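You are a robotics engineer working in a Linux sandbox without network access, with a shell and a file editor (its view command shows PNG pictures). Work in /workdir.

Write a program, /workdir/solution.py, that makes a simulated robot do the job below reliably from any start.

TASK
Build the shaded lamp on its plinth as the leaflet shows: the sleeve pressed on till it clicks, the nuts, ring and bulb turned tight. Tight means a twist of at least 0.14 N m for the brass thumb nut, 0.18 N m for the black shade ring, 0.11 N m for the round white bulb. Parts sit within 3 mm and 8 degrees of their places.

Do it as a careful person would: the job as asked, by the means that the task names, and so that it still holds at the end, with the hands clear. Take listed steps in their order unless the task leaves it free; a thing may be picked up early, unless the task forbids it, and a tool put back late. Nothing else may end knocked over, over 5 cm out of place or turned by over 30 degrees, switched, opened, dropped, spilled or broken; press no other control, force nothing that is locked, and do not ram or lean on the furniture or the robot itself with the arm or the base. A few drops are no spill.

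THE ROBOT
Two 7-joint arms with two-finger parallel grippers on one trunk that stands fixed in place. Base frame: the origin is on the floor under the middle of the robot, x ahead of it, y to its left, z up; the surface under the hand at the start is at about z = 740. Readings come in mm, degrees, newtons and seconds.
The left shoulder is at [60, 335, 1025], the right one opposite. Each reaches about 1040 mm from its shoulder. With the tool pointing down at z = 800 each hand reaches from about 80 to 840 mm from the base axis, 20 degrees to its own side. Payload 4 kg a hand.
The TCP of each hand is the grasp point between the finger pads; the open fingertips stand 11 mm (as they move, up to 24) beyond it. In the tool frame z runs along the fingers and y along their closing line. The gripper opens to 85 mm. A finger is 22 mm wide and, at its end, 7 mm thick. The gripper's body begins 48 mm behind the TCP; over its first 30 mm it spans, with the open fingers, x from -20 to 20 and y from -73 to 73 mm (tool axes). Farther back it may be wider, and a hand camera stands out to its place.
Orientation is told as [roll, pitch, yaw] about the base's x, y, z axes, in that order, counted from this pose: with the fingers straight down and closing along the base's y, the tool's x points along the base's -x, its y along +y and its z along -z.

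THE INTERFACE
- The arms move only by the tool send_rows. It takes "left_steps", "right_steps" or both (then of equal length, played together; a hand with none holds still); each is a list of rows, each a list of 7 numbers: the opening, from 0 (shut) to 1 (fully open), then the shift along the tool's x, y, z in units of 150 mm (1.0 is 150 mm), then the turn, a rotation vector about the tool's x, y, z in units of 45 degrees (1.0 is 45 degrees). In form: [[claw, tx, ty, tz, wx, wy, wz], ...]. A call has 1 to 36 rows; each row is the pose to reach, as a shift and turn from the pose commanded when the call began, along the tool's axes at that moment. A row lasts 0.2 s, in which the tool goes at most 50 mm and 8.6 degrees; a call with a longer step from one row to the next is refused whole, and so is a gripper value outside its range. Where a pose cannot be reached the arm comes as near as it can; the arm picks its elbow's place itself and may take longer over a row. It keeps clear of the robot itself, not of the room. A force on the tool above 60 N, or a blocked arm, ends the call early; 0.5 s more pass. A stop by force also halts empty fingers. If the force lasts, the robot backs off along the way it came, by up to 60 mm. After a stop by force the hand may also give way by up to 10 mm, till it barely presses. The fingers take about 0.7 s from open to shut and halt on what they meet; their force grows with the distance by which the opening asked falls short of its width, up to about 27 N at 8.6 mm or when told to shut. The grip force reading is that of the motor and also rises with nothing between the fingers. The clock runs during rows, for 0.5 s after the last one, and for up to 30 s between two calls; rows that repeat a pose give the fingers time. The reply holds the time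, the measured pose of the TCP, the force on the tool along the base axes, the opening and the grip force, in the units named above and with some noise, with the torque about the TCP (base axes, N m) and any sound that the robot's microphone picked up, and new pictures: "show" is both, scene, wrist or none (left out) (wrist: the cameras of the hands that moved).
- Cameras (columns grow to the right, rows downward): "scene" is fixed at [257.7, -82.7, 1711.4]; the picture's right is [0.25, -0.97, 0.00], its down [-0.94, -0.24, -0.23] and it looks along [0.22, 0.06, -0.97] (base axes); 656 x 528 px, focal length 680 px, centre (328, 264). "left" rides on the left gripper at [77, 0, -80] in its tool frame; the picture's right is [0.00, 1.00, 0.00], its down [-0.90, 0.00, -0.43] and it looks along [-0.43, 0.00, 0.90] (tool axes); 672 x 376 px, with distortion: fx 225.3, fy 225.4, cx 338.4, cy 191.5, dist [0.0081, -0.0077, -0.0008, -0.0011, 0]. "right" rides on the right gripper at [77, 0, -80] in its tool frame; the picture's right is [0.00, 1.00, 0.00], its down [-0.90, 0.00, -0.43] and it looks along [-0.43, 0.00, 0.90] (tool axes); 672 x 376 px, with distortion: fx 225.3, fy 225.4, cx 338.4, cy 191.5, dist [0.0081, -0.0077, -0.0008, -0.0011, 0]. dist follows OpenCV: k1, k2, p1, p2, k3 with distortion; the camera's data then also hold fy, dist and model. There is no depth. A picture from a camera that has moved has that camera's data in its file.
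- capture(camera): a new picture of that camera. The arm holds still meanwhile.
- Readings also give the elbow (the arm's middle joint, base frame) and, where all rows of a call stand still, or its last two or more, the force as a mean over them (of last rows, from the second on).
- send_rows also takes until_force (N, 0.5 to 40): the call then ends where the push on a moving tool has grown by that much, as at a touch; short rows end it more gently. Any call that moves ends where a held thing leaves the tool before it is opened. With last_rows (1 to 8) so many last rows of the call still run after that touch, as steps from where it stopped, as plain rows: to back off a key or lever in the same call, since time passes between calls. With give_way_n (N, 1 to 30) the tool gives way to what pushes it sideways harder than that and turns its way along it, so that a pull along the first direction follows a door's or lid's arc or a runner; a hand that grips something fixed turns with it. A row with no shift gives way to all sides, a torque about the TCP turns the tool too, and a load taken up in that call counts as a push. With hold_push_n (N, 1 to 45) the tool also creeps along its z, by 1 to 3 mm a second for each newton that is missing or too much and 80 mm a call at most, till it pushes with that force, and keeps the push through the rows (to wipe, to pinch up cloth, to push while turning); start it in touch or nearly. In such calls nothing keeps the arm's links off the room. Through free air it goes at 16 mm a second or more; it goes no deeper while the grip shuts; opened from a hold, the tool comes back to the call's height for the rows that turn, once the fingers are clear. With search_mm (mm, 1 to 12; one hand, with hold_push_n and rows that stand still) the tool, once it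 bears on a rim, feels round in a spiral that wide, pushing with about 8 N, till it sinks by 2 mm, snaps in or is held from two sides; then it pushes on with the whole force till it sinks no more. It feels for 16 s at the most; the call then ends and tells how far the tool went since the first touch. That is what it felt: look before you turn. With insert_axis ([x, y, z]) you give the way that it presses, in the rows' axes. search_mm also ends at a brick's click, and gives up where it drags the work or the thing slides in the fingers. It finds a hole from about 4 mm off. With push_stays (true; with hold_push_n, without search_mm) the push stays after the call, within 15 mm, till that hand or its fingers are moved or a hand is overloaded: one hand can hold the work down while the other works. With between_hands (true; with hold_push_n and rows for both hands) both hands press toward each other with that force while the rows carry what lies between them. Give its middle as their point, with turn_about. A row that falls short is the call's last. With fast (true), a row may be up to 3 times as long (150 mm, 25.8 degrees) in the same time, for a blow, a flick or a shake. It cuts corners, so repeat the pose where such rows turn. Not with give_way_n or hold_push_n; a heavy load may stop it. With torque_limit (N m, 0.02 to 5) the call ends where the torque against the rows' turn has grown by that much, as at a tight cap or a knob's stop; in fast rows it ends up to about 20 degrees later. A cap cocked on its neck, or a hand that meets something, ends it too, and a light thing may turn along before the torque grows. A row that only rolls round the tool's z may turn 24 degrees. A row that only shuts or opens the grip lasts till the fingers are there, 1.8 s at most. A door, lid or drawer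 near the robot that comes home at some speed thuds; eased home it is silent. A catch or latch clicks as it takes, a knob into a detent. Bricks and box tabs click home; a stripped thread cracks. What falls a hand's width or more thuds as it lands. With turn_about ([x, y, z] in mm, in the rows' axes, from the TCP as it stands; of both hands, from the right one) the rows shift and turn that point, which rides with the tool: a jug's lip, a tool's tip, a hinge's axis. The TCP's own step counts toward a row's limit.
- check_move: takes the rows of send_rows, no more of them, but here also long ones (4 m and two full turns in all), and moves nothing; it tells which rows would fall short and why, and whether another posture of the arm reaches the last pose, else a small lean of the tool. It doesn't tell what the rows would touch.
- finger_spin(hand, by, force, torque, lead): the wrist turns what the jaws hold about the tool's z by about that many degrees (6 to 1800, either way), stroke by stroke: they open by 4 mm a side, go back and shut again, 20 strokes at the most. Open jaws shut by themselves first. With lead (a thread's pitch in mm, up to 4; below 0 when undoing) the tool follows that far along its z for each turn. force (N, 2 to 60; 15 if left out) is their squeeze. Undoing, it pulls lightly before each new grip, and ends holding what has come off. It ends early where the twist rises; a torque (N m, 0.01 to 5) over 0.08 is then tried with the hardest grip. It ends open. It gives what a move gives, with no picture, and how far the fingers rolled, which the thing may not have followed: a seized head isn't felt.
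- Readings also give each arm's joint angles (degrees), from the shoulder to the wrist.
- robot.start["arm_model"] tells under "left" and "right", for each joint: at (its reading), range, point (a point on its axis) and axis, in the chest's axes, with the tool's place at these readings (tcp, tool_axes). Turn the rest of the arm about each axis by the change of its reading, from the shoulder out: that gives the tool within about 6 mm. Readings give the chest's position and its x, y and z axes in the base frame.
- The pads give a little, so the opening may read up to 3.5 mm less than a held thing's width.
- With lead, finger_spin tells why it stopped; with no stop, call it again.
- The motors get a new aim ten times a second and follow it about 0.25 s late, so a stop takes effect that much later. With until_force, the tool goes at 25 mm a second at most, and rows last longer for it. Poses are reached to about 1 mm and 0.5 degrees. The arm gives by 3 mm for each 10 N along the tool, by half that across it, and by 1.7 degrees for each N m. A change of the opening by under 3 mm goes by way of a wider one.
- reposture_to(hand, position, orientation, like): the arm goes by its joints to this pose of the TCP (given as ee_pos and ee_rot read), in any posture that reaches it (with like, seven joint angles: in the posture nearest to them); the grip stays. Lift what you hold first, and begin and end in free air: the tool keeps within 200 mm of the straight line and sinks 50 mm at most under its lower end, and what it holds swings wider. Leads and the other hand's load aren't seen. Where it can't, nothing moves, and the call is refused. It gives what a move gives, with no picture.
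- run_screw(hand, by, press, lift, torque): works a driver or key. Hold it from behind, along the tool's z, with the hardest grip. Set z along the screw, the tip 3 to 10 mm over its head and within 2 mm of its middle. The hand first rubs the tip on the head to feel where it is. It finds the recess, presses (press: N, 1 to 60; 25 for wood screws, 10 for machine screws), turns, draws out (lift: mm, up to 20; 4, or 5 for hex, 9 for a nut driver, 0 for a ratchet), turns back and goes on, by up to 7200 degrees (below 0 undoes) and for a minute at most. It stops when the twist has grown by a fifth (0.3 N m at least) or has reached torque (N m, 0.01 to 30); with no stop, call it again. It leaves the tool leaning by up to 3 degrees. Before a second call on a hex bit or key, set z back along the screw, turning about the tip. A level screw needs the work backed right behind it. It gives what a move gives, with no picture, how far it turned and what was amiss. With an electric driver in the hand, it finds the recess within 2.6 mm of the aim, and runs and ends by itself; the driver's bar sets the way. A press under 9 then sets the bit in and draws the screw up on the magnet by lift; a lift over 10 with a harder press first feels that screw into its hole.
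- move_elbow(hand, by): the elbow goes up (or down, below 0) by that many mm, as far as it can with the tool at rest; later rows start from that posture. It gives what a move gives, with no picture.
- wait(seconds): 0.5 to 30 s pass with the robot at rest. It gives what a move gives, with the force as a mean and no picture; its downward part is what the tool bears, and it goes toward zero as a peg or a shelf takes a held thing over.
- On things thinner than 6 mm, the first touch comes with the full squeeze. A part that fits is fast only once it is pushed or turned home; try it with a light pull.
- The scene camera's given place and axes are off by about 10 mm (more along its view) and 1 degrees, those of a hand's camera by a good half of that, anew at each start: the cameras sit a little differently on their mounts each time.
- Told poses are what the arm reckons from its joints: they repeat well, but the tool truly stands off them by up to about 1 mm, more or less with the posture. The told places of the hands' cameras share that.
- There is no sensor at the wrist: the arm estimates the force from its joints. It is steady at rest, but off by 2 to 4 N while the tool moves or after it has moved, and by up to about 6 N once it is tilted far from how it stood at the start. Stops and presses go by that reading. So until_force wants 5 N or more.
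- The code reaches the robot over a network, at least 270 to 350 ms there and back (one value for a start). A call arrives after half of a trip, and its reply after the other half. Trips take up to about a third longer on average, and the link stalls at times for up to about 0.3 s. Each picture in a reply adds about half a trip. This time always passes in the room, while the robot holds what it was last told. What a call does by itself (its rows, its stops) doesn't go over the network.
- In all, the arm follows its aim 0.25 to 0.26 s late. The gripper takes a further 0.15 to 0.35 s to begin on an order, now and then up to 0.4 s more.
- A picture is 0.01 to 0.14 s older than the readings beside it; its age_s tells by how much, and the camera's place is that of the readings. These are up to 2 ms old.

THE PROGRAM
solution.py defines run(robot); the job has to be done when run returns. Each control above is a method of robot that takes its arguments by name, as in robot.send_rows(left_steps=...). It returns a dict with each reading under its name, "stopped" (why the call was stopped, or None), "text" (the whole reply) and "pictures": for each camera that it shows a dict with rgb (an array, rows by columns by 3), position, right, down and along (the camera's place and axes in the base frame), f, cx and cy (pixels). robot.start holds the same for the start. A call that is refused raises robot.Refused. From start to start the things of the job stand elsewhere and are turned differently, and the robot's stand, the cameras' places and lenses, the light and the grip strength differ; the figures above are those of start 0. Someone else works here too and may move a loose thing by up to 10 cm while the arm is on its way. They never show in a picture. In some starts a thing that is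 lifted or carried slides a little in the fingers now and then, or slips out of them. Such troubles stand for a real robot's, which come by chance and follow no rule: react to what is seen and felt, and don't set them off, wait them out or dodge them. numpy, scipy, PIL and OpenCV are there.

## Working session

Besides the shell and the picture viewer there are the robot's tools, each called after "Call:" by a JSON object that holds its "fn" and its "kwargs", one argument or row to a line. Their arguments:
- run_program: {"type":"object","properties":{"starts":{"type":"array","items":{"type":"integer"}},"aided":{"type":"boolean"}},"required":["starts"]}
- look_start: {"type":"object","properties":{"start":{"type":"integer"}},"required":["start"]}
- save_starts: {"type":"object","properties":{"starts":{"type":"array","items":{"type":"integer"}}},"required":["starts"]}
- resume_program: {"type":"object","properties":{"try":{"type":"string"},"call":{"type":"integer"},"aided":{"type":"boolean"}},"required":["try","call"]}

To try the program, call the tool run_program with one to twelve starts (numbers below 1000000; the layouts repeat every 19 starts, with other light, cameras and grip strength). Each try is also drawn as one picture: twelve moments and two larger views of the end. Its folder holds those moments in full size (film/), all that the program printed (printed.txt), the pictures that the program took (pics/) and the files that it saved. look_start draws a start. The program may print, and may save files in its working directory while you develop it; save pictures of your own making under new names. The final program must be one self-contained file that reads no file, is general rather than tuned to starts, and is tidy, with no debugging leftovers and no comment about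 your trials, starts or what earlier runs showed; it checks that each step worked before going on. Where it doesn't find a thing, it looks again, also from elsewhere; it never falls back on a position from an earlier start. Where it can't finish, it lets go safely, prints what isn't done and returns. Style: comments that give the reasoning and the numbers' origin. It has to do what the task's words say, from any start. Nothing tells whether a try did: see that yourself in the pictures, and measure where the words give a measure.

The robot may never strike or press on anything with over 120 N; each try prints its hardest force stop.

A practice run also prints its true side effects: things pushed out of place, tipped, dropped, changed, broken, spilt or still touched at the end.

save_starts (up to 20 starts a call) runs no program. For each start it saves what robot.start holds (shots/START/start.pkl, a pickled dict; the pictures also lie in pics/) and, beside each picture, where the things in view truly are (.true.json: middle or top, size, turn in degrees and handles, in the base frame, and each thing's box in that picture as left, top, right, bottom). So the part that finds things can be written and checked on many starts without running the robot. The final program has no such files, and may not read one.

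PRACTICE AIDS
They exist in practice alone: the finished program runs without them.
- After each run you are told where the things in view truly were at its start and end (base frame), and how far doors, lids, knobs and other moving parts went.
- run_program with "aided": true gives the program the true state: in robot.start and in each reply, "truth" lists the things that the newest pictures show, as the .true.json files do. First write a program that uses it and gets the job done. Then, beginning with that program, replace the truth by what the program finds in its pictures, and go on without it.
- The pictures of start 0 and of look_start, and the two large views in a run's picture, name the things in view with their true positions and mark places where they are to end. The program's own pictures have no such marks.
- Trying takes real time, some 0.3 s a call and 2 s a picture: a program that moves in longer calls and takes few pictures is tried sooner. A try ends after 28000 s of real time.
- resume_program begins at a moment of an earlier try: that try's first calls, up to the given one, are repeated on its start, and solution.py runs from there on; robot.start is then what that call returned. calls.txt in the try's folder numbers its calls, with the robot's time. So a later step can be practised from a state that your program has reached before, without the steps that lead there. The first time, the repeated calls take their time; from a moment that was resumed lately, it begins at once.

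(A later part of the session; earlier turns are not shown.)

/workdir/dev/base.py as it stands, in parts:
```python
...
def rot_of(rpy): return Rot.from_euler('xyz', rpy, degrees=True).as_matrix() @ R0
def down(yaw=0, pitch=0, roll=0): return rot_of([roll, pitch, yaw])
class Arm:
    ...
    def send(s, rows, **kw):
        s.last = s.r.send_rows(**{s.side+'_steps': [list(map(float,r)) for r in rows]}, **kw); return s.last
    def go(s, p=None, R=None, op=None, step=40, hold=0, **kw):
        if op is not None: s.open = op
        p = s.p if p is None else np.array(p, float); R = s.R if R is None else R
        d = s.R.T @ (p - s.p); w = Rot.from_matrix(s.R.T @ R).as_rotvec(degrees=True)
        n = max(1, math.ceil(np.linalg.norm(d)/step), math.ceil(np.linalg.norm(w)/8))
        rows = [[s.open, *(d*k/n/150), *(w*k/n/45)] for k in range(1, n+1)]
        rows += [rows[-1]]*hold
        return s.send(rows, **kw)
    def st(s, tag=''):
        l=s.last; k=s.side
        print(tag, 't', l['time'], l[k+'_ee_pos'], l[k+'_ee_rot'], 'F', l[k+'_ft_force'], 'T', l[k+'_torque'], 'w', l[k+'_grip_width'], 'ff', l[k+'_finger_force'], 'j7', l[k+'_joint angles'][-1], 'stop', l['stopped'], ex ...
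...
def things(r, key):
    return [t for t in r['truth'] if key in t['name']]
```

View /workdir/w/leaf.png

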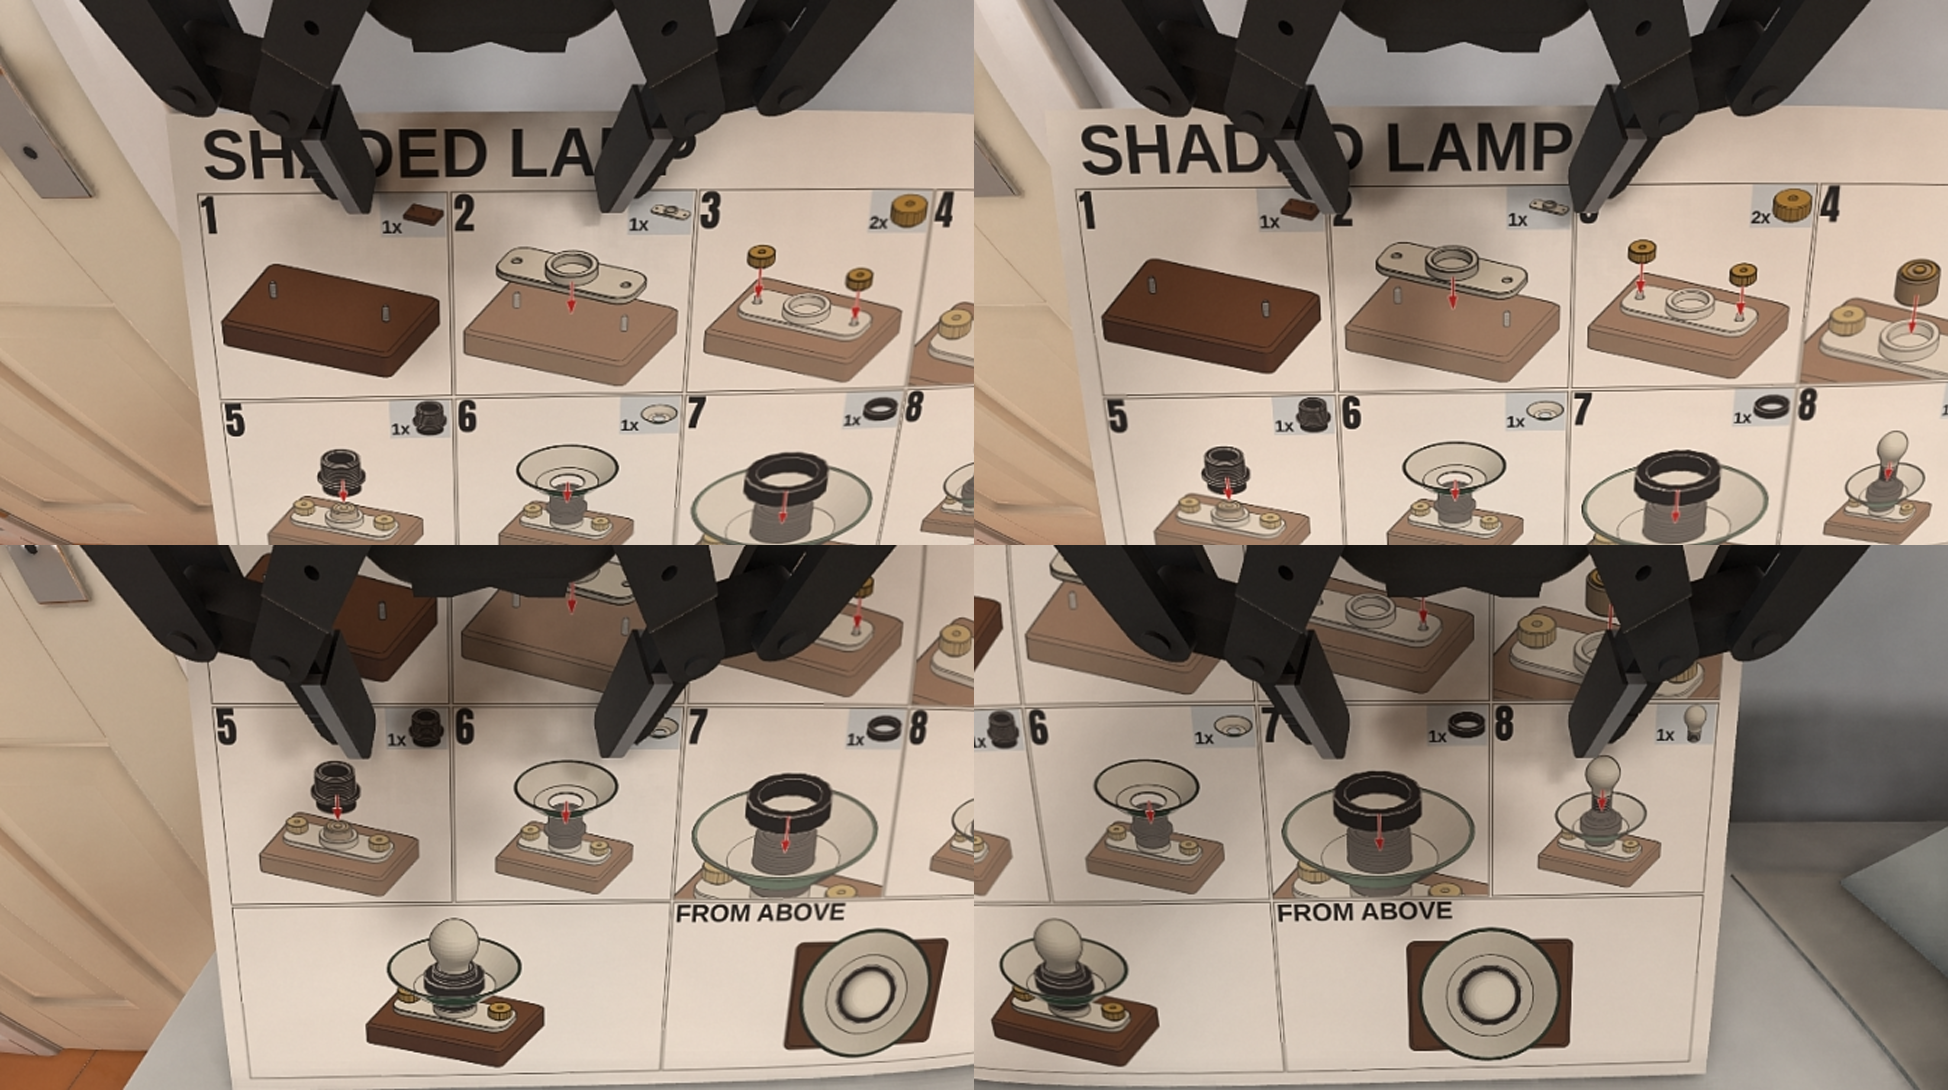

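View /workdir/w/parts.png

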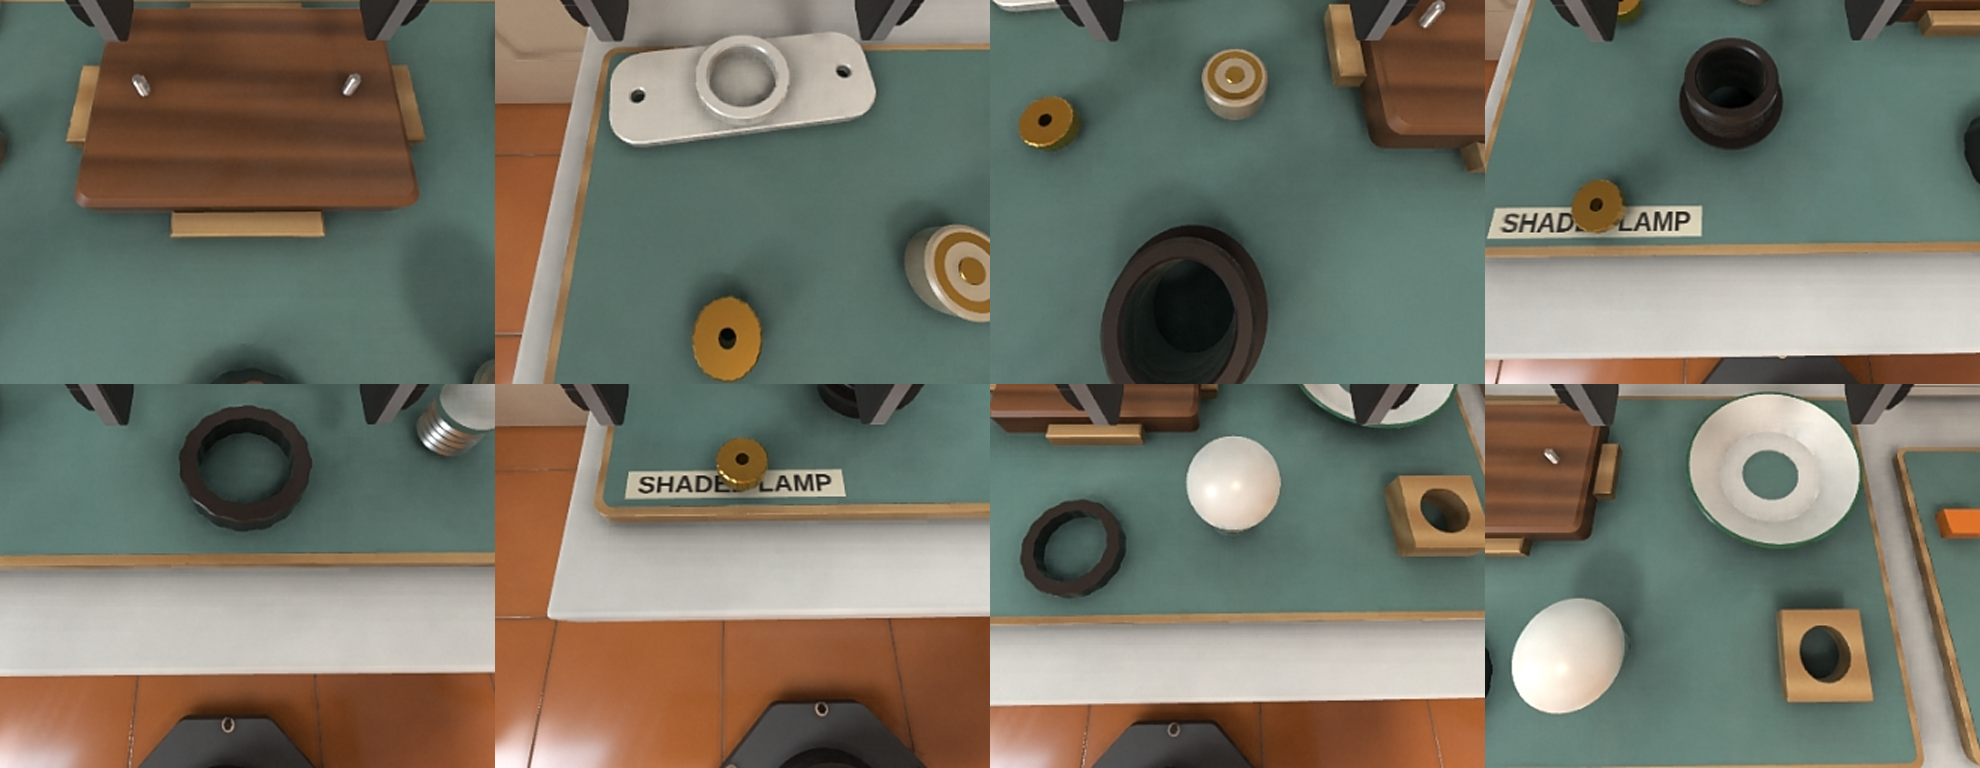

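```bash
cd /workdir
cat dev/base.py > solution.py; cat >> solution.py <<'EOF'
def run(robot):
    L = Arm(robot, 'left'); Rr = Arm(robot, 'right')
    T = robot.start
    Rr.go([400,-450,1050])
    def view(A, tgt, dist, yaw, pitch=0, roll=0):
        R = rot_of([roll,pitch,yaw])
        cam = np.array(tgt,float) - R@np.array([-0.43,0,0.903])*dist
        p = cam - R@np.array([77,0,-80])
        A.go(p,R,show='wrist',hold=2); A.st()
    for yaw,pitch,roll,d in [(0,0,0,300),(50,0,0,280),(100,10,0,280),(150,15,0,280),(60,25,0,260),(-35,15,0,260),(0,-20,0,300),(0,10,20,280),(0,10,-20,280),(0,25,0,230)]:
        view(L,[510,80,752],d,yaw,pitch,roll)
    for tgt,d in [([468,104,772],150),([441,-40,758],170),([459,-133,790],170),([420,163,758],140)]:
        L.go([400,tgt[1],930],down())
        for pitch in (-20,-42):
            view(L,tgt,d+15,0,pitch)
        L.go([400,tgt[1],930],down())
    L.go([400,400,1050],down())
    for yaw,pitch,roll,d in [(0,0,0,300),(50,0,0,280),(100,10,0,280),(150,15,0,280),(60,25,0,260),(-25,15,0,260),(0,-20,0,300),(0,10,20,280),(0,10,-20,280),(0,25,0,230)]:
        view(Rr,[510,-160,752],d,yaw,pitch,roll)
    for pitch in (0,-25,-48):
        view(Rr,[575,-235,762],210,0,pitch)
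    Rr.go([450,-100,950],down())
    for pitch in (25,0,-35):
        view(Rr,[575,-40,775],190,0,pitch)
EOF
```

```text
(no output)
```

Call:
{"fn": "run_program", "kwargs": {
  "starts": [14]
}}

```text
start 14: the program ran to its end; ended at 118 s after 45 calls; force stops 0; side effects: none; picture: runs/003_start14/film.png
truly, at the start (base frame, mm): porcelain lamp holder middle [626.0, 161.0, 759.0], turned 97.0 degrees; contact insert middle [552.0, 89.0, 761.0], turned -116.0 degrees; enamel lamp shade middle [575.0, -235.0, 763.0], turned -90.0 degrees; brass thumb nut middle [420.0, 163.0, 758.0], turned 52.0 degrees; brass thumb nut middle [534.0, 167.0, 758.0], turned 167.0 degrees; black holder sleeve middle [468.0, 104.0, 772.0], turned 77.0 degrees; black shade ring middle [441.0, -40.0, 758.0], turned 75.0 degrees; round white bulb middle [459.0, -133.0, 791.0], turned -97.0 degrees; orange pin keeper middle [535.0, -363.0, 758.0], turned -90.0 degrees; flat mains blade middle [545.0, -421.0, 766.0], turned -90.0 degrees; green circuit board middle [465.0, -425.0, 766.0], turned -90.0 degrees; lamp plinth middle [575.0, -40.0, 769.0], turned -90.0 degrees; shaded lamp work board middle [525.0, -40.0, 757.0], turned -90.0 degrees; flat mains blade middle [545.0, -459.0, 766.0], turned -90.0 degrees; night light back shell middle [541.0, -555.0, 783.0], turned -90.0 degrees; shaded lamp leaflet middle [791.0, -38.0, 873.0], turned -86.0 degrees
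truly, at the end (base frame, mm): porcelain lamp holder middle [626.0, 161.0, 759.0], turned 97.0 degrees; contact insert middle [552.0, 89.0, 761.0], turned -116.0 degrees; enamel lamp shade middle [575.0, -235.0, 763.0], turned -90.0 degrees; brass thumb nut middle [420.0, 163.0, 758.0], turned 52.0 degrees; brass thumb nut middle [534.0, 167.0, 758.0], turned 167.0 degrees; black holder sleeve middle [468.0, 104.0, 772.0], turned 77.0 degrees; black shade ring middle [441.0, -40.0, 758.0], turned 75.0 degrees; round white bulb middle [459.0, -133.0, 791.0], turned -97.0 degrees; shaded lamp work board middle [525.0, -40.0, 757.0], turned -90.0 degrees; lamp plinth middle [575.0, -40.0, 769.0], turned -90.0 degrees; shaded lamp leaflet middle [791.0, -38.0, 873.0], turned -86.0 degrees
 j7 175.2 stop None ["right joints allow a turn about the tool's z of: [360.0, 0.0]"]
 t 90.4 [516.8, -162.9, 911.0] [-0.4, 15.3, -24.7] F [-0.6, 1.4, 0.8] T [-0.23, -0.18, 0.11] w 85.3 ff 0.0 j7 105.2 stop None ["right joints allow a turn about the tool's z of: [350.0, -80.0]"]
 t 93.0 [395.9, -159.8, 913.3] [0.1, -20.2, -0.1] F [-0.5, 0.1, 2.8] T [0.23, -0.02, -0.08] w 85.3 ff 0.1 j7 82.1 stop None ["right joints allow a turn about the tool's z of: [290.0, -100.0]"]
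 t 95.5 [495.5, -219.5, 919.7] [19.9, 9.8, -0.1] F [0.2, 1.4, 2.1] T [-0.28, 0.02, -0.07] w 85.3 ff 0.1 j7 129.7 stop None ["right joints allow a turn about the tool's z of: [360.0, -60.0]"]
 t 98.0 [495.6, -100.6, 919.4] [-19.9, 10.0, -0.3] F [1.4, -0.6, 0.5] T [-0.01, 0.01, 0.0] w 85.3 ff 0.1 j7 116.2 stop None ["right joints allow a turn about the tool's z of: [360.0, -60.0]"]
 t 100.4 [544.6, -159.8, 877.1] [0.0, 25.1, 0.1] F [1.3, -0.5, -0.3] T [0.1, 0.05, 0.0] w 85.3 ff 0.0 j7 134.5 stop None ["right joints allow a turn about the tool's z of: [350.0, -50.0]"]
 t 102.7 [561.6, -234.8, 871.2] [0.0, 0.1, 0.0] F [0.3, 0.4, 0.1] T [-0.13, -0.02, -0.02] w 85.3 ff 0.0 j7 125.7 stop None ["right joints allow a turn about the tool's z of: [360.0, -60.0]"]
 t 105.0 [516.7, -234.7, 856.2] [0.0, -25.2, 0.2] F [0.3, 0.4, -1.3] T [0.05, -0.1, -0.09] w 85.3 ff 0.1 j7 86.0 stop None ["right joints allow a turn about the tool's z of: [260.0, -90.0]"]
 t 107.0 [489.7, -235.0, 830.8] [0.3, -43.9, -0.1] F [0.0, -2.4, 0.2] T [0.2, -0.07, 0.12] w 85.3 ff 0.2 j7 42.4 stop None ['right hand out of reach, approached as far as the arm can: row 3 (row 3: joint 4 at its end (1 is at the shoulder); short by 7.0 mm and 4.0 degrees)', "right joints allow a turn about the tool's z of: [240.0, -140.0]"]
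 t 112.2 [599.5, -44.1, 864.2] [-0.2, 23.7, -0.1] F [-0.3, -0.5, 1.0] T [0.03, -0.11, 0.01] w 85.3 ff 0.1 j7 148.7 stop None ['right hand out of reach, approached as far as the arm can: row 5 (row 5: joint 6 at its end (1 is at the shoulder); short by 11.0 mm and 1.0 degrees)', "right joints allow a turn about the tool's z of: [320.0, -30.0]"]
 t 114.8 [569.8, -40.6, 866.6] [-0.2, 0.1, -0.3] F [2.0, 2.2, 0.2] T [-0.25, 0.39, -0.07] w 85.3 ff 0.1 j7 114.8 stop None ["right joints allow a turn about the tool's z of: [350.0, -60.0]"]
 t 117.3 [519.4, -40.2, 847.1] [0.2, -35.2, 0.0] F [1.1, -1.2, -0.1] T [0.24, 0.06, -0.06] w 85.3 ff 0.1 j7 58.7 stop None ["right joints allow a turn about the tool's z of: [230.0, -110.0]"]
```

```bash
cd /workdir; cat runs/003_start14/printed.txt | cut -c1-70,110-260 | head -27;  python3 -c "
import cv2,numpy as np,glob
fs=sorted(glob.glob('runs/003_start14/pics/*.png'))[3:]
print([f[-13:] for f in fs])
ims=[cv2.rotate(cv2.imread(f),cv2.ROTATE_180) for f in fs]
b=[cv2.resize(i[110:270,250:420],None,fx=2.8,fy=2.8,interpolation=cv2.INTER_CUBIC) for i in [ims[k] for k in (11,13,15,17)]]
c=[cv2.resize(i[90:290,228:440],(476,448),interpolation=cv2.INTER_CUBIC) for i in [ims[k] for k in (29,30,31,33)]]
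cv2.imwrite('w/parts.png',np.vstack([np.hstack(b),np.hstack(c)]))
"
```

```text
 t 5.0 [457.7, 79.5, 943.0] [0.0, -0.1, 0.1] F [-0.2, 0.1, 0.5] T [-0.4 stop None ["left joints allow a turn about the tool's z of: [80.0, -360.0]"]
 t 7.8 [481.4, 47.0, 924.8] [0.1, -0.2, 49.7] F [-0.5, 0.6, 1.2] T [-0 stop None ["left joints allow a turn about the tool's z of: [120.0, -320.0]"]
 t 10.6 [512.9, 67.8, 929.7] [0.3, 10.4, 100.3] F [-0.2, 0.6, 0.2] T [5 stop None ["left joints allow a turn about the tool's z of: [170.0, -270.0]"]
 t 13.4 [507.9, 81.3, 930.1] [0.0, 14.8, 149.8] F [-0.2, -0.4, -0.2] T.2 stop None ["left joints allow a turn about the tool's z of: [230.0, -230.0]"]
 t 17.3 [527.1, 109.4, 906.8] [-0.3, 25.0, 60.2] F [0.7, 2.2, 1.6] T [7.3 stop None ["left joints allow a turn about the tool's z of: [120.0, -320.0]"]
 t 21.1 [515.0, 76.0, 911.1] [0.1, 15.2, -35.1] F [0.5, -0.2, 1.0] T [ stop None ["left joints allow a turn about the tool's z of: [20.0, -360.0]"]
 t 24.1 [395.3, 80.6, 912.8] [0.1, -20.3, -0.2] F [-0.3, 0.1, 0.1] T [.3 stop None ["left joints allow a turn about the tool's z of: [100.0, -350.0]"]
 t 26.6 [495.4, 20.7, 919.5] [20.0, 10.3, 0.1] F [-0.8, -0.6, 0.9] T [ stop None ["left joints allow a turn about the tool's z of: [40.0, -350.0]"]
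 t 29.1 [496.2, 139.8, 919.8] [-20.0, 10.0, 0.0] F [0.3, 2.6, -0.2] T 69.6 stop None ["left joints allow a turn about the tool's z of: [70.0, -360.0]"]
 t 31.5 [543.5, 78.9, 876.5] [0.1, 24.9, 0.0] F [0.3, 0.1, 0.8] T [0.1op None ["left joints allow a turn about the tool's z of: [30.0, -360.0]"]
 t 35.6 [450.0, 103.9, 838.2] [0.1, -20.1, -0.1] F [-0.8, 0.1, 0.0] T 11.5 stop None ["left joints allow a turn about the tool's z of: [90.0, -360.0]"]
 t 39.0 [426.4, 104.4, 828.0] [0.0, -41.9, 0.1] F [-0.4, -0.6, 0.3] T 30.1 stop None ["left joints allow a turn about the tool's z of: [60.0, -360.0]"]
 t 46.6 [407.9, -40.4, 838.7] [-0.2, -19.9, 0.0] F [-0.2, 0.6, 0.5] T 125.3 stop None ["left joints allow a turn about the tool's z of: [100.0, -140.0]"]
 t 50.7 [380.7, -39.5, 820.5] [0.0, -42.0, 0.4] F [0.0, 0.4, 0.5] T [- stop None ["left joints allow a turn about the tool's z of: [140.0, 0.0]"]
 t 56.9 [426.2, -133.2, 871.5] [-0.3, -20.2, -0.2] F [0.2, 1.0, 1.6] T95.3 stop None ["left joints allow a turn about the tool's z of: [90.0, -340.0]"]
 t 58.9 [398.8, -133.2, 853.3] [0.1, -42.0, 0.3] F [-0.2, 0.6, 0.1] T 3.8 stop None ["left joints allow a turn about the tool's z of: [120.0, -60.0]"]
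 t 66.0 [408.5, 162.9, 817.7] [0.4, -19.7, 0.1] F [0.4, 1.1, -0.1] T [6.6 stop None ["left joints allow a turn about the tool's z of: [100.0, -360.0]"]
 t 68.0 [398.6, 162.2, 813.5] [-0.1, -31.1, 0.2] F [0.1, -0.2, 0.1] T 6.1 stop None ['left hand out of reach, approached as far as the arm can: row 2 (row 2: joint 4 at its end (1 is at the shoulder); short by 4.0 mm and 
 t 78.0 [457.2, -160.8, 943.1] [0.0, -0.1, 0.0] F [2.7, 2.0, -0.8] T [2.2 stop None ["right joints allow a turn about the tool's z of: [360.0, -80.0]"]
 t 80.8 [482.3, -192.8, 924.8] [0.0, 0.1, 50.1] F [0.1, 3.2, 1.1] T [-5 stop None ["right joints allow a turn about the tool's z of: [360.0, -20.0]"]
 t 83.2 [496.7, -181.4, 927.1] [-1.1, 5.2, 76.6] F [-0.7, -0.1, 0.9] T 175.2 stop None ['right hand out of reach, approached as far as the arm can: row 5 (row 5: joint 6, 7 at its end (1 is at the shoulder); short by 7.0 
 t 84.4 [495.5, -181.4, 927.3] [-1.2, 5.3, 77.0] F [1.5, 1.4, -0.5] T 75.5 stop None ['right hand out of reach, approached as far as the arm can: row 1 (row 1: joint 6, 7 at its end (1 is at the shoulder); short by 3.0 mm
 t 86.8 [526.3, -130.7, 906.2] [-0.3, 24.8, 59.7] F [-0.7, 0.0, 0.3] T75.2 stop None ["right joints allow a turn about the tool's z of: [360.0, 0.0]"]
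 t 90.4 [516.8, -162.9, 911.0] [-0.4, 15.3, -24.7] F [-0.6, 1.4, 0.8]  105.2 stop None ["right joints allow a turn about the tool's z of: [350.0, -80.0]"]
 t 93.0 [395.9, -159.8, 913.3] [0.1, -20.2, -0.1] F [-0.5, 0.1, 2.8] T82.1 stop None ["right joints allow a turn about the tool's z of: [290.0, -100.0]"]
 t 95.5 [495.5, -219.5, 919.7] [19.9, 9.8, -0.1] F [0.2, 1.4, 2.1] T [9.7 stop None ["right joints allow a turn about the tool's z of: [360.0, -60.0]"]
 t 98.0 [495.6, -100.6, 919.4] [-19.9, 10.0, -0.3] F [1.4, -0.6, 0.5] 16.2 stop None ["right joints allow a turn about the tool's z of: [360.0, -60.0]"]
['/002_left.png', '/003_left.png', '/005_left.png', '/006_left.png', '/008_left.png', '/009_left.png', '/011_left.png', '/012_left.png', '/014_left.png', '/015_left.png', '/018_left.png', '/019_left.png', '/023_left.png', '/025_left.png', '/029_left.png', '/030_left.png', '/034_left.png', '/036_left.png', '040_right.png', '042_right.png', '043_right.png', '045_right.png', '046_right.png', '047_right.png', '049_right.png', '050_right.png', '052_right.png', '053_right.png', '054_right.png', '056_right.png', '057_right.png', '060_right.png', '061_right.png', '062_right.png']
```

View /workdir/w/parts.png

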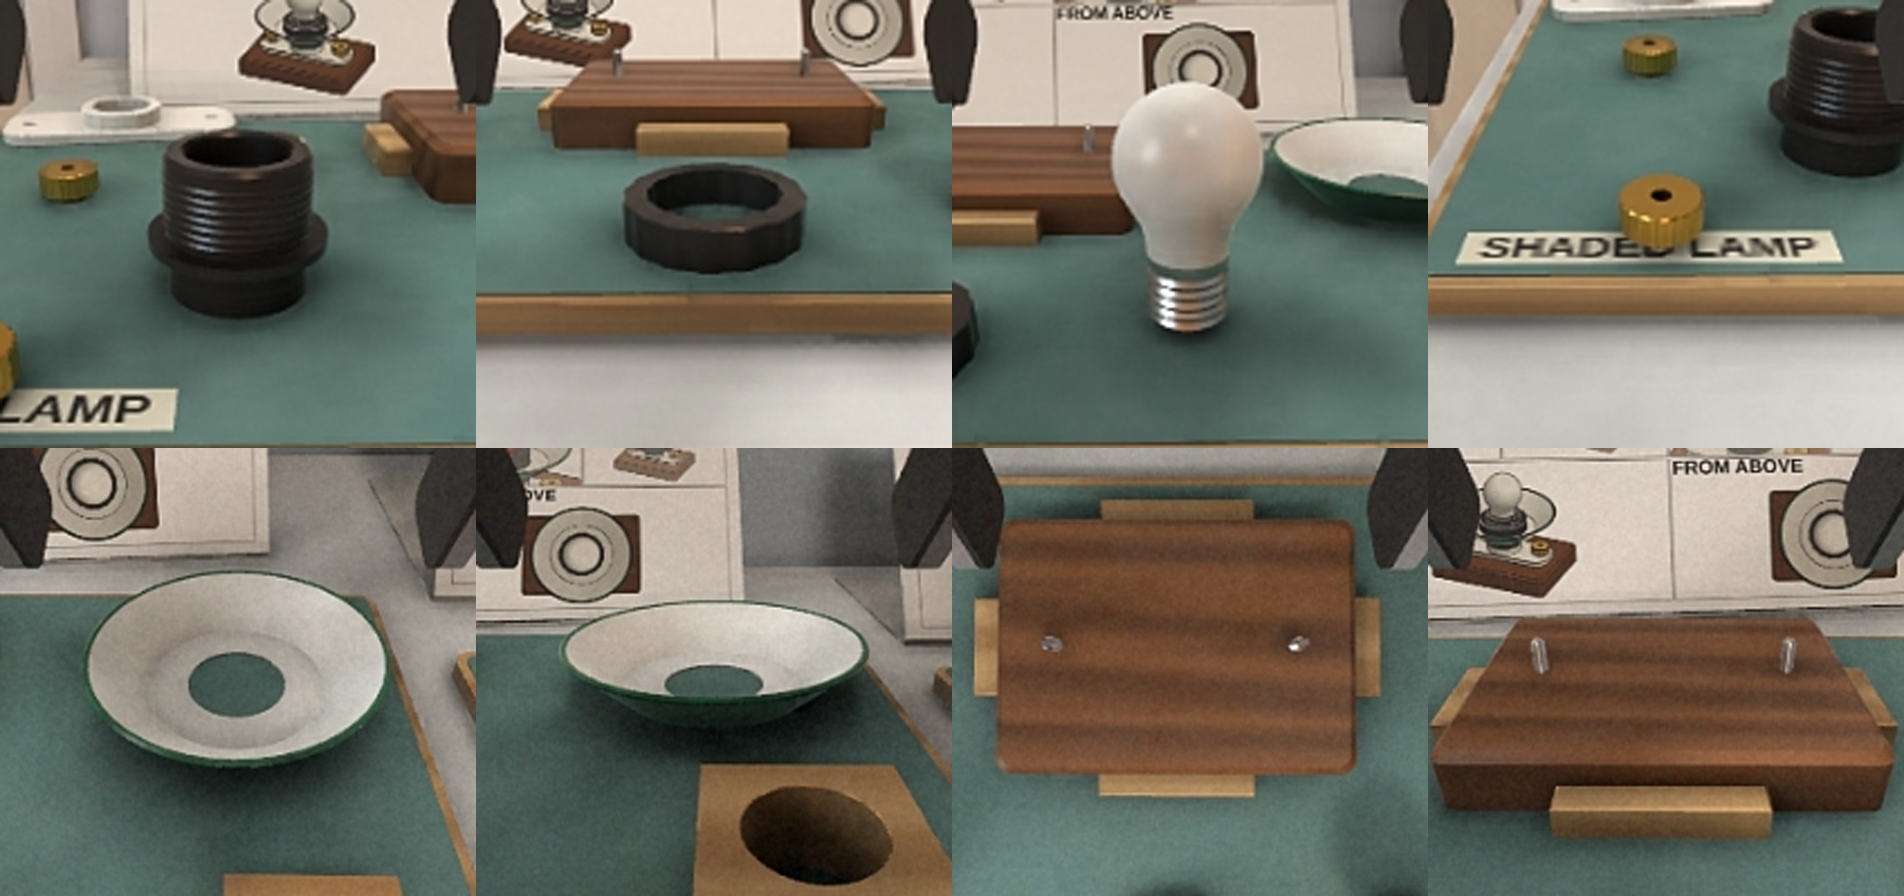

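```bash
cd /workdir; cat > dev/cal0.py <<'EOF'
import json,glob,sys,time
import numpy as np, cv2
from scipy.spatial.transform import Rotation as Rot
from scipy.optimize import least_squares
def load(f):
    d=json.load(open(f.replace('.png','.json'))); d['rgb']=cv2.imread(f)[:,:,::-1].copy(); d['file']=f
    return d
class View:
    def __init__(s,d):
        s.rgb=d['rgb']; s.file=d.get('file')
        A=np.array([d['right'],d['down'],d['along']],float).T
        U,_,V=np.linalg.svd(A); s.A0=U@V; s.c0=np.array(d['position'],float)
        s.K=np.array([[d['f'],0,d['cx']],[0,d.get('fy',d['f']),d['cy']],[0,0,1]]); s.dist=np.array(d.get('dist',np.zeros(5)),float)
        s.set(np.zeros(6))
    def set(s,x):
        s.A=s.A0@Rot.from_rotvec(np.radians(x[3:6])).as_matrix(); s.c=s.c0+s.A0@x[:3]
    def proj(s,P):
        q=(np.asarray(P,float)-s.c)@s.A; x=q[...,0]/q[...,2]; y=q[...,1]/q[...,2]
        k1,k2,p1,p2,k3=s.dist; r2=x*x+y*y; g=1+r2*(k1+r2*(k2+r2*k3))
        xd=x*g+2*p1*x*y+p2*(r2+2*x*x); yd=y*g+p1*(r2+2*y*y)+2*p2*x*y
        return np.stack([s.K[0,0]*xd+s.K[0,2],s.K[1,1]*yd+s.K[1,2]],-1)
    def norm(s,uv):
        n=cv2.undistortPointsIter(np.asarray(uv,np.float64).reshape(-1,1,2),s.K,s.dist,None,None,(3,20,1e-9)).reshape(-1,2)
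        n=np.c_[n,np.ones(len(n))]; return n/np.linalg.norm(n,axis=1,keepdims=True)
def feats(v):
    g=cv2.cvtColor(v.rgb,cv2.COLOR_RGB2GRAY)
    sift=cv2.SIFT_create(contrastThreshold=0.012,enable_precise_upscale=True)
    k,d=sift.detectAndCompute(g,None)
    uv=np.array([p.pt for p in k]); sz=np.array([p.size for p in k]); ok=sz<10
    d=np.sqrt(d/d.sum(1,keepdims=True))
    return uv[ok],v.norm(uv[ok]),d[ok]
def tri(c1,r1,c2,r2):
    b=c2-c1; d=(r1*r2).sum(1); den=1-d*d+1e-12
    t1=((b*r1).sum(1)-d*(b*r2).sum(1))/den; t2=(d*(b*r1).sum(1)-(b*r2).sum(1))/den
    return c1+r1*t1[:,None],c2+r2*t2[:,None],t1,t2
def calib(V,verbose=True,extra=False):
    for v in V: v.set(np.zeros(6))
    F=[feats(v) for v in V]
    parent={}
    def find(a):
        while parent.setdefault(a,a)!=a: a=parent[a]
        return a
    M=[]
    for i in range(len(V)):
        for j in range(i):
            S=F[i][2]@F[j][2].T; b=S.argmax(1); ok=S.argmax(0)[b]==np.arange(len(b))
            s2=np.sort(S,1)[:,-2:]; ok&=(1-s2[:,1])<0.64*(1-s2[:,0])
            a=np.nonzero(ok)[0]; b=b[ok]
            P,Q,t1,t2=tri(V[i].c[None],F[i][1][a]@V[i].A.T,V[j].c[None],F[j][1][b]@V[j].A.T)
            ok=(np.linalg.norm(P-Q,axis=1)<20)&(t1>130)&(t2>130)&(t1<600)&(t2<600)&(P[:,2]>700)
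            M+=[(i,p,j,q) for p,q in zip(a[ok],b[ok])]
    M=np.array(M)
    n1=np.array([F[i][1][p] for i,p in M[:,:2]]); n2=np.array([F[i][1][p] for i,p in M[:,2:]])
    def res(x):
        for v in V: v.set(x)
        A=np.array([v.A for v in V]); C=np.array([v.c for v in V])
        r1=np.einsum('nij,nj->ni',A[M[:,0]],n1); r2=np.einsum('nij,nj->ni',A[M[:,2]],n2)
        b=C[M[:,2]]-C[M[:,0]]
        e=(np.cross(r1,r2)*b).sum(1)/np.sqrt((np.cross(b,r1)**2).sum(1)+(np.cross(b,r2)**2).sum(1))
        return e*225
    x=np.zeros(6)
    for fs in (3,1,0.4):
        r=least_squares(res,x,loss='cauchy',f_scale=fs); x=r.x
    e=res(x)
    cov=np.linalg.inv(r.jac.T@r.jac)*0.3**2
    if verbose: print(len(M),'x',x.round(2),'mad',np.median(abs(e)).round(3),'sd',np.sqrt(np.diag(cov)).round(2))
    return x
if __name__=='__main__':
    for side in ('left','right'):
        fs=sorted(glob.glob(f'runs/003_start14/pics/*_{side}.png'))
        V=[View(load(f)) for f in fs]
        t=time.time(); calib(V[1:11]); print(time.time()-t)
        calib(V[1:7]); calib(V[6:11]); calib(V)
EOF
python3 dev/cal0.py
```

```text
1644 x [  2.29   3.64 -10.86   0.31  -0.52   0.47] mad 0.237 sd [0.17 0.14 0.8  0.03 0.03 0.07]
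0.5510199069976807
674 x [  2.3    4.1  -10.74   0.41  -0.53   0.45] mad 0.2 sd [0.26 0.24 1.79 0.04 0.05 0.11]
306 x [  3.33   3.39 -13.01   0.15  -0.71   0.45] mad 0.256 sd [0.62 0.46 1.63 0.09 0.1  0.13]
3604 x [ 2.53  3.36 -9.59  0.26 -0.56  0.3 ] mad 0.263 sd [0.08 0.09 0.12 0.02 0.02 0.02]
1645 x [-2.11  2.48 -1.46 -0.13  0.6  -0.19] mad 0.265 sd [0.14 0.13 0.63 0.02 0.03 0.05]
0.6829640865325928
657 x [-2.08  2.4  -1.88 -0.13  0.59 -0.21] mad 0.223 sd [0.25 0.22 1.45 0.04 0.05 0.12]
311 x [-1.38  2.01 -0.49 -0.16  0.44 -0.14] mad 0.313 sd [0.57 0.53 1.31 0.07 0.1  0.09]
3862 x [-1.79  2.63 -0.57 -0.1   0.54 -0.08] mad 0.319 sd [0.09 0.09 0.11 0.02 0.01 0.02]
```

```bash
cd /workdir; cat > dev/meas.py <<'EOF'
import sys; sys.path.insert(0,'dev')
from cal0 import *
from scipy.ndimage import map_coordinates, gaussian_filter
X={'left':np.array([2.53,3.36,-9.59,0.26,-0.56,0.3]),'right':np.array([-1.79,2.63,-0.57,-0.1,0.54,-0.08])}
def get(run,side):
    V=[View(load(f)) for f in sorted(glob.glob(f'runs/{run}/pics/*_{side}.png'))]
    for v in V: v.set(X[side])
    return V
def crop(v,c,half,curves,out=470):
    uv=v.proj(c); d=np.linalg.norm(np.array(c)-v.c); s=out/(2*half*225/d)
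    M=np.array([[-s,0,out/2+s*uv[0]],[0,-s,out/2+s*uv[1]]])
    im=cv2.warpAffine(np.ascontiguousarray((255*(v.rgb/255.)**0.7).astype(np.uint8)[:,:,::-1]),M,(out,out),flags=cv2.INTER_CUBIC)
    for P in curves:
        p=v.proj(P)@M[:,:2].T+M[:,2]
        for q in p: cv2.circle(im,(int(q[0]*16),int(q[1]*16)),16,(255,0,255),-1,cv2.LINE_AA,4)
    return im
def circ(c,r,h,n=40):
    a=np.linspace(0,2*np.pi,n,endpoint=False); return np.c_[c[0]+r*np.cos(a),c[1]+r*np.sin(a),np.full(n,752+h)]
def rrect(c,a,b,r,h,yaw,n=60):
    P=[]
    for k,(sx,sy) in enumerate([(1,1),(-1,1),(-1,-1),(1,-1)]):
        for t in np.linspace(0,np.pi/2,5)+k*np.pi/2: P.append([sx*(a-r)+r*np.cos(t),sy*(b-r)+r*np.sin(t)])
    for t in np.linspace(-1,1,12): P+=[[t*(a-r),b],[t*(a-r),-b],[a,t*(b-r)],[-a,t*(b-r)]]
    P=np.array(P); y=np.radians(yaw); P=P@np.array([[np.cos(y),np.sin(y)],[-np.sin(y),np.cos(y)]])+c[:2]
    return np.c_[P,np.full(len(P),752+h)]
if __name__=='__main__':
    A=get('002_start14','left'); B=get('003_start14','left'); C=get('003_start14','right')
    ims=[]
    c=[468,104,772]; cs=[circ(c,*p) for p in [(19.5,0),(25,13),(25,16),(20,40),(14.5,40)]]
    ims+=[crop(A[9],c,36,cs),crop(B[12],c,36,cs)]
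    c=[441,-40,758]; cs=[circ(c,*p) for p in [(28,0),(28,13),(20.5,13)]]
    ims+=[crop(A[10],c,36,cs)]
    c=[459,-133,791]; cs=[circ(c,*p,20) for p in [(5,0),(13,6),(13,24),(14,30),(17,40),(22.5,56)]]
    ims+=[crop(B[16],c,48,cs)]
    c=[626,161,759]; d=np.array([np.cos(np.radians(97)),np.sin(np.radians(97)),0]); cs=[circ(c,*p) for p in [(19,14),(15,14),(19,6)]]+[rrect(c,58,22,12,6,97),circ(c+45*d,3,6,10),circ(c-45*d,3,6,10)]
    ims+=[crop(A[7],c,68,cs)]
    c=[552,89,761]; cs=[circ(c,*p) for p in [(14,0),(14,16),(11,17),(8,17),(4,18)]]
    ims+=[crop(A[8],c,22,cs)]
    c=[575,-235,762]; cs=[circ(c,*p) for p in [(21,1),(36,1),(60,20)]]
    ims+=[crop(C[11],c,70,cs)]
    c=[575,-40,772]; cs=[rrect(c,70,50,8,19,90),rrect(c,67,47,8,22,90)]+[circ([575,-40+s],2.5,h,6) for s in (-45,45) for h in (22,35)]
    ims+=[crop(C[16],c,85,cs)]
    cv2.imwrite('w/m.png',np.vstack([np.hstack(ims[:4]),np.hstack(ims[4:])]))
EOF
python3 dev/meas.py
```

```text
(no output)
```

View /workdir/w/m.png

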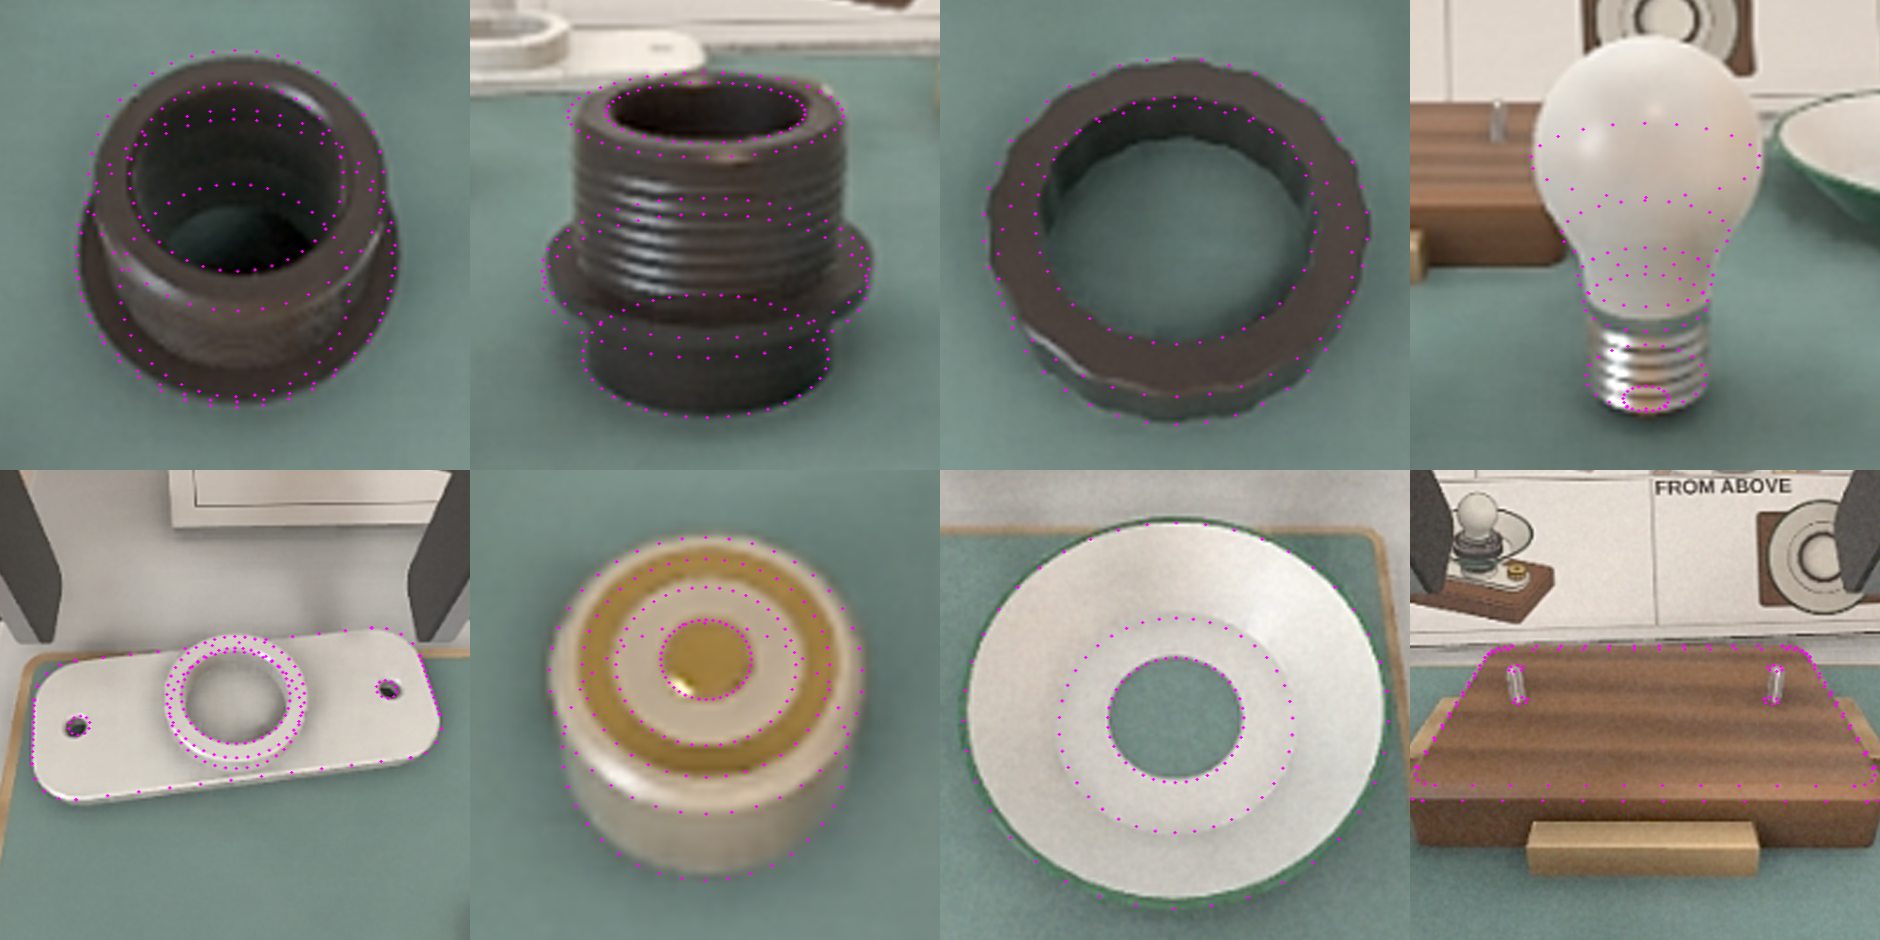

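```bash
cd /workdir; cat >> dev/base.py <<'EOF'
def tip(w): return 11 + math.sqrt(56.8**2 - (37.04-(85-w)/2)**2) - 43.04
def _call(s, name, tag='', **kw):
    s.last = getattr(s.r, name)(**kw); s.st(tag or name); return s.last
Arm.call=_call
def _grip(s, w, **kw):
    s.open=w/85; return s.send([[s.open,0,0,0,0,0,0]], **kw)
Arm.grip=_grip
def _to(s,p,R=None,**kw):
    s.go(p,R); return s.go(p,R,hold=1,**kw)
Arm.to=_to
def _dz(s,d,step=2,**kw):
    n=max(1,math.ceil(abs(d)/step)); v=s.R.T@np.array([0,0,d])
    return s.send([[s.open,*(v*k/n/150),0,0,0] for k in range(1,n+1)],**kw)
Arm.dz=_dz
def _still(s,n=2,**kw): return s.send([[s.open,0,0,0,0,0,0]]*n,**kw)
Arm.still=_still
def extra(l):
    return [x for x in l['text'].split('\n') if not x.startswith(('left_','right_','time','chest','left joints','right joints'))]
def _st(s, tag=''):
    l=s.last; k=s.side
    print(tag, 't%.0f'%l['time'], l[k+'_ee_pos'], l[k+'_ee_rot'], 'F', l[k+'_ft_force'], 'Tz', l[k+'_torque'][2], 'w', l[k+'_grip_width'], 'ff', l[k+'_finger_force'], 'j7', l[k+'_joint angles'][-1], l['stopped'] or '', extra(l) or '')
Arm.st=_st
def tr(A,key):
    print('   truth',key,[(t['centre'],t['yaw'],t['tilt']) for t in things(A.last,key)])
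EOF
cat dev/base.py > solution.py; cat >> solution.py <<'EOF'
def run(robot):
    L = Arm(robot, 'left'); Rr = Arm(robot, 'right')
    T = robot.start
    Rr.go([400,-450,1050])
    h=things(T,'lamp holder')[0]; c=h['centre']; P=things(T,'plinth')[0]['centre']
    L.go([c[0]-30,c[1],900],down(97),op=0.75)
    L.to([c[0],c[1],810],down(97)); L.st('above')
    L.to([c[0],c[1],753.5+tip(44)],down(97),step=8); L.st('at')
    L.grip(0); L.st('shut'); L.still(show='wrist'); L.st('shut')
    L.dz(50,step=10,show='wrist'); L.st('lift'); tr(L,'holder')
    L.to([P[0],P[1],790+1.5+tip(44)],down(90),show='wrist'); L.st('over'); tr(L,'holder')
    L.dz(-20,until_force=8,show='wrist'); L.st('down'); tr(L,'holder')
    L.still(4,hold_push_n=10,show='wrist'); L.st('push'); tr(L,'holder')
    L.grip(60); L.dz(50,step=10,show='wrist'); L.st('up'); tr(L,'holder')
    for n,s in zip(things(T,'thumb nut'),(45,-45)):
        c=n['centre']
        L.go([c[0],c[1],850],down(0),op=45/85)
        L.to([c[0],c[1],754.5+tip(22)],down(0),step=15); L.st('at nut')
        L.grip(0); L.st('shut')
        L.dz(60,step=10,show='wrist'); L.st('lift'); tr(L,'nut')
        L.go([P[0],P[1]+s,840],down(90))
        L.to([P[0],P[1]+s,790+2.5+tip(22)],down(90),show='wrist'); L.st('over'); tr(L,'nut')
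        L.dz(-14,until_force=6,show='wrist'); L.st('down'); tr(L,'nut')
        L.still(4,hold_push_n=8,search_mm=4,show='wrist'); L.st('search'); tr(L,'nut')
        L.call('finger_spin',hand='left',by=720,force=15,torque=0.2,lead=1.0)
        L.still(show='wrist'); tr(L,'nut')
        L.call('finger_spin',hand='left',by=1800,force=15,torque=0.2,lead=1.0)
        L.still(show='wrist'); tr(L,'nut')
        L.open=L.last['left_grip_width']/85
        L.dz(50,step=10,show='wrist'); L.st('up'); tr(L,'nut')
EOF
sed -i 's/^def _call(s, name, tag=.., \*\*kw):/def _call(s, name, tag="", **kw):/; s/s.last = getattr(s.r, name)(\*\*kw); s.st(tag or name); return s.last/s.last = getattr(s.r, name)(**kw); s.st(tag or name); s.open=min(1,s.last[s.side+"_grip_width"]\/85); return s.last/' dev/base.py solution.py
```

```text
(no output)
```

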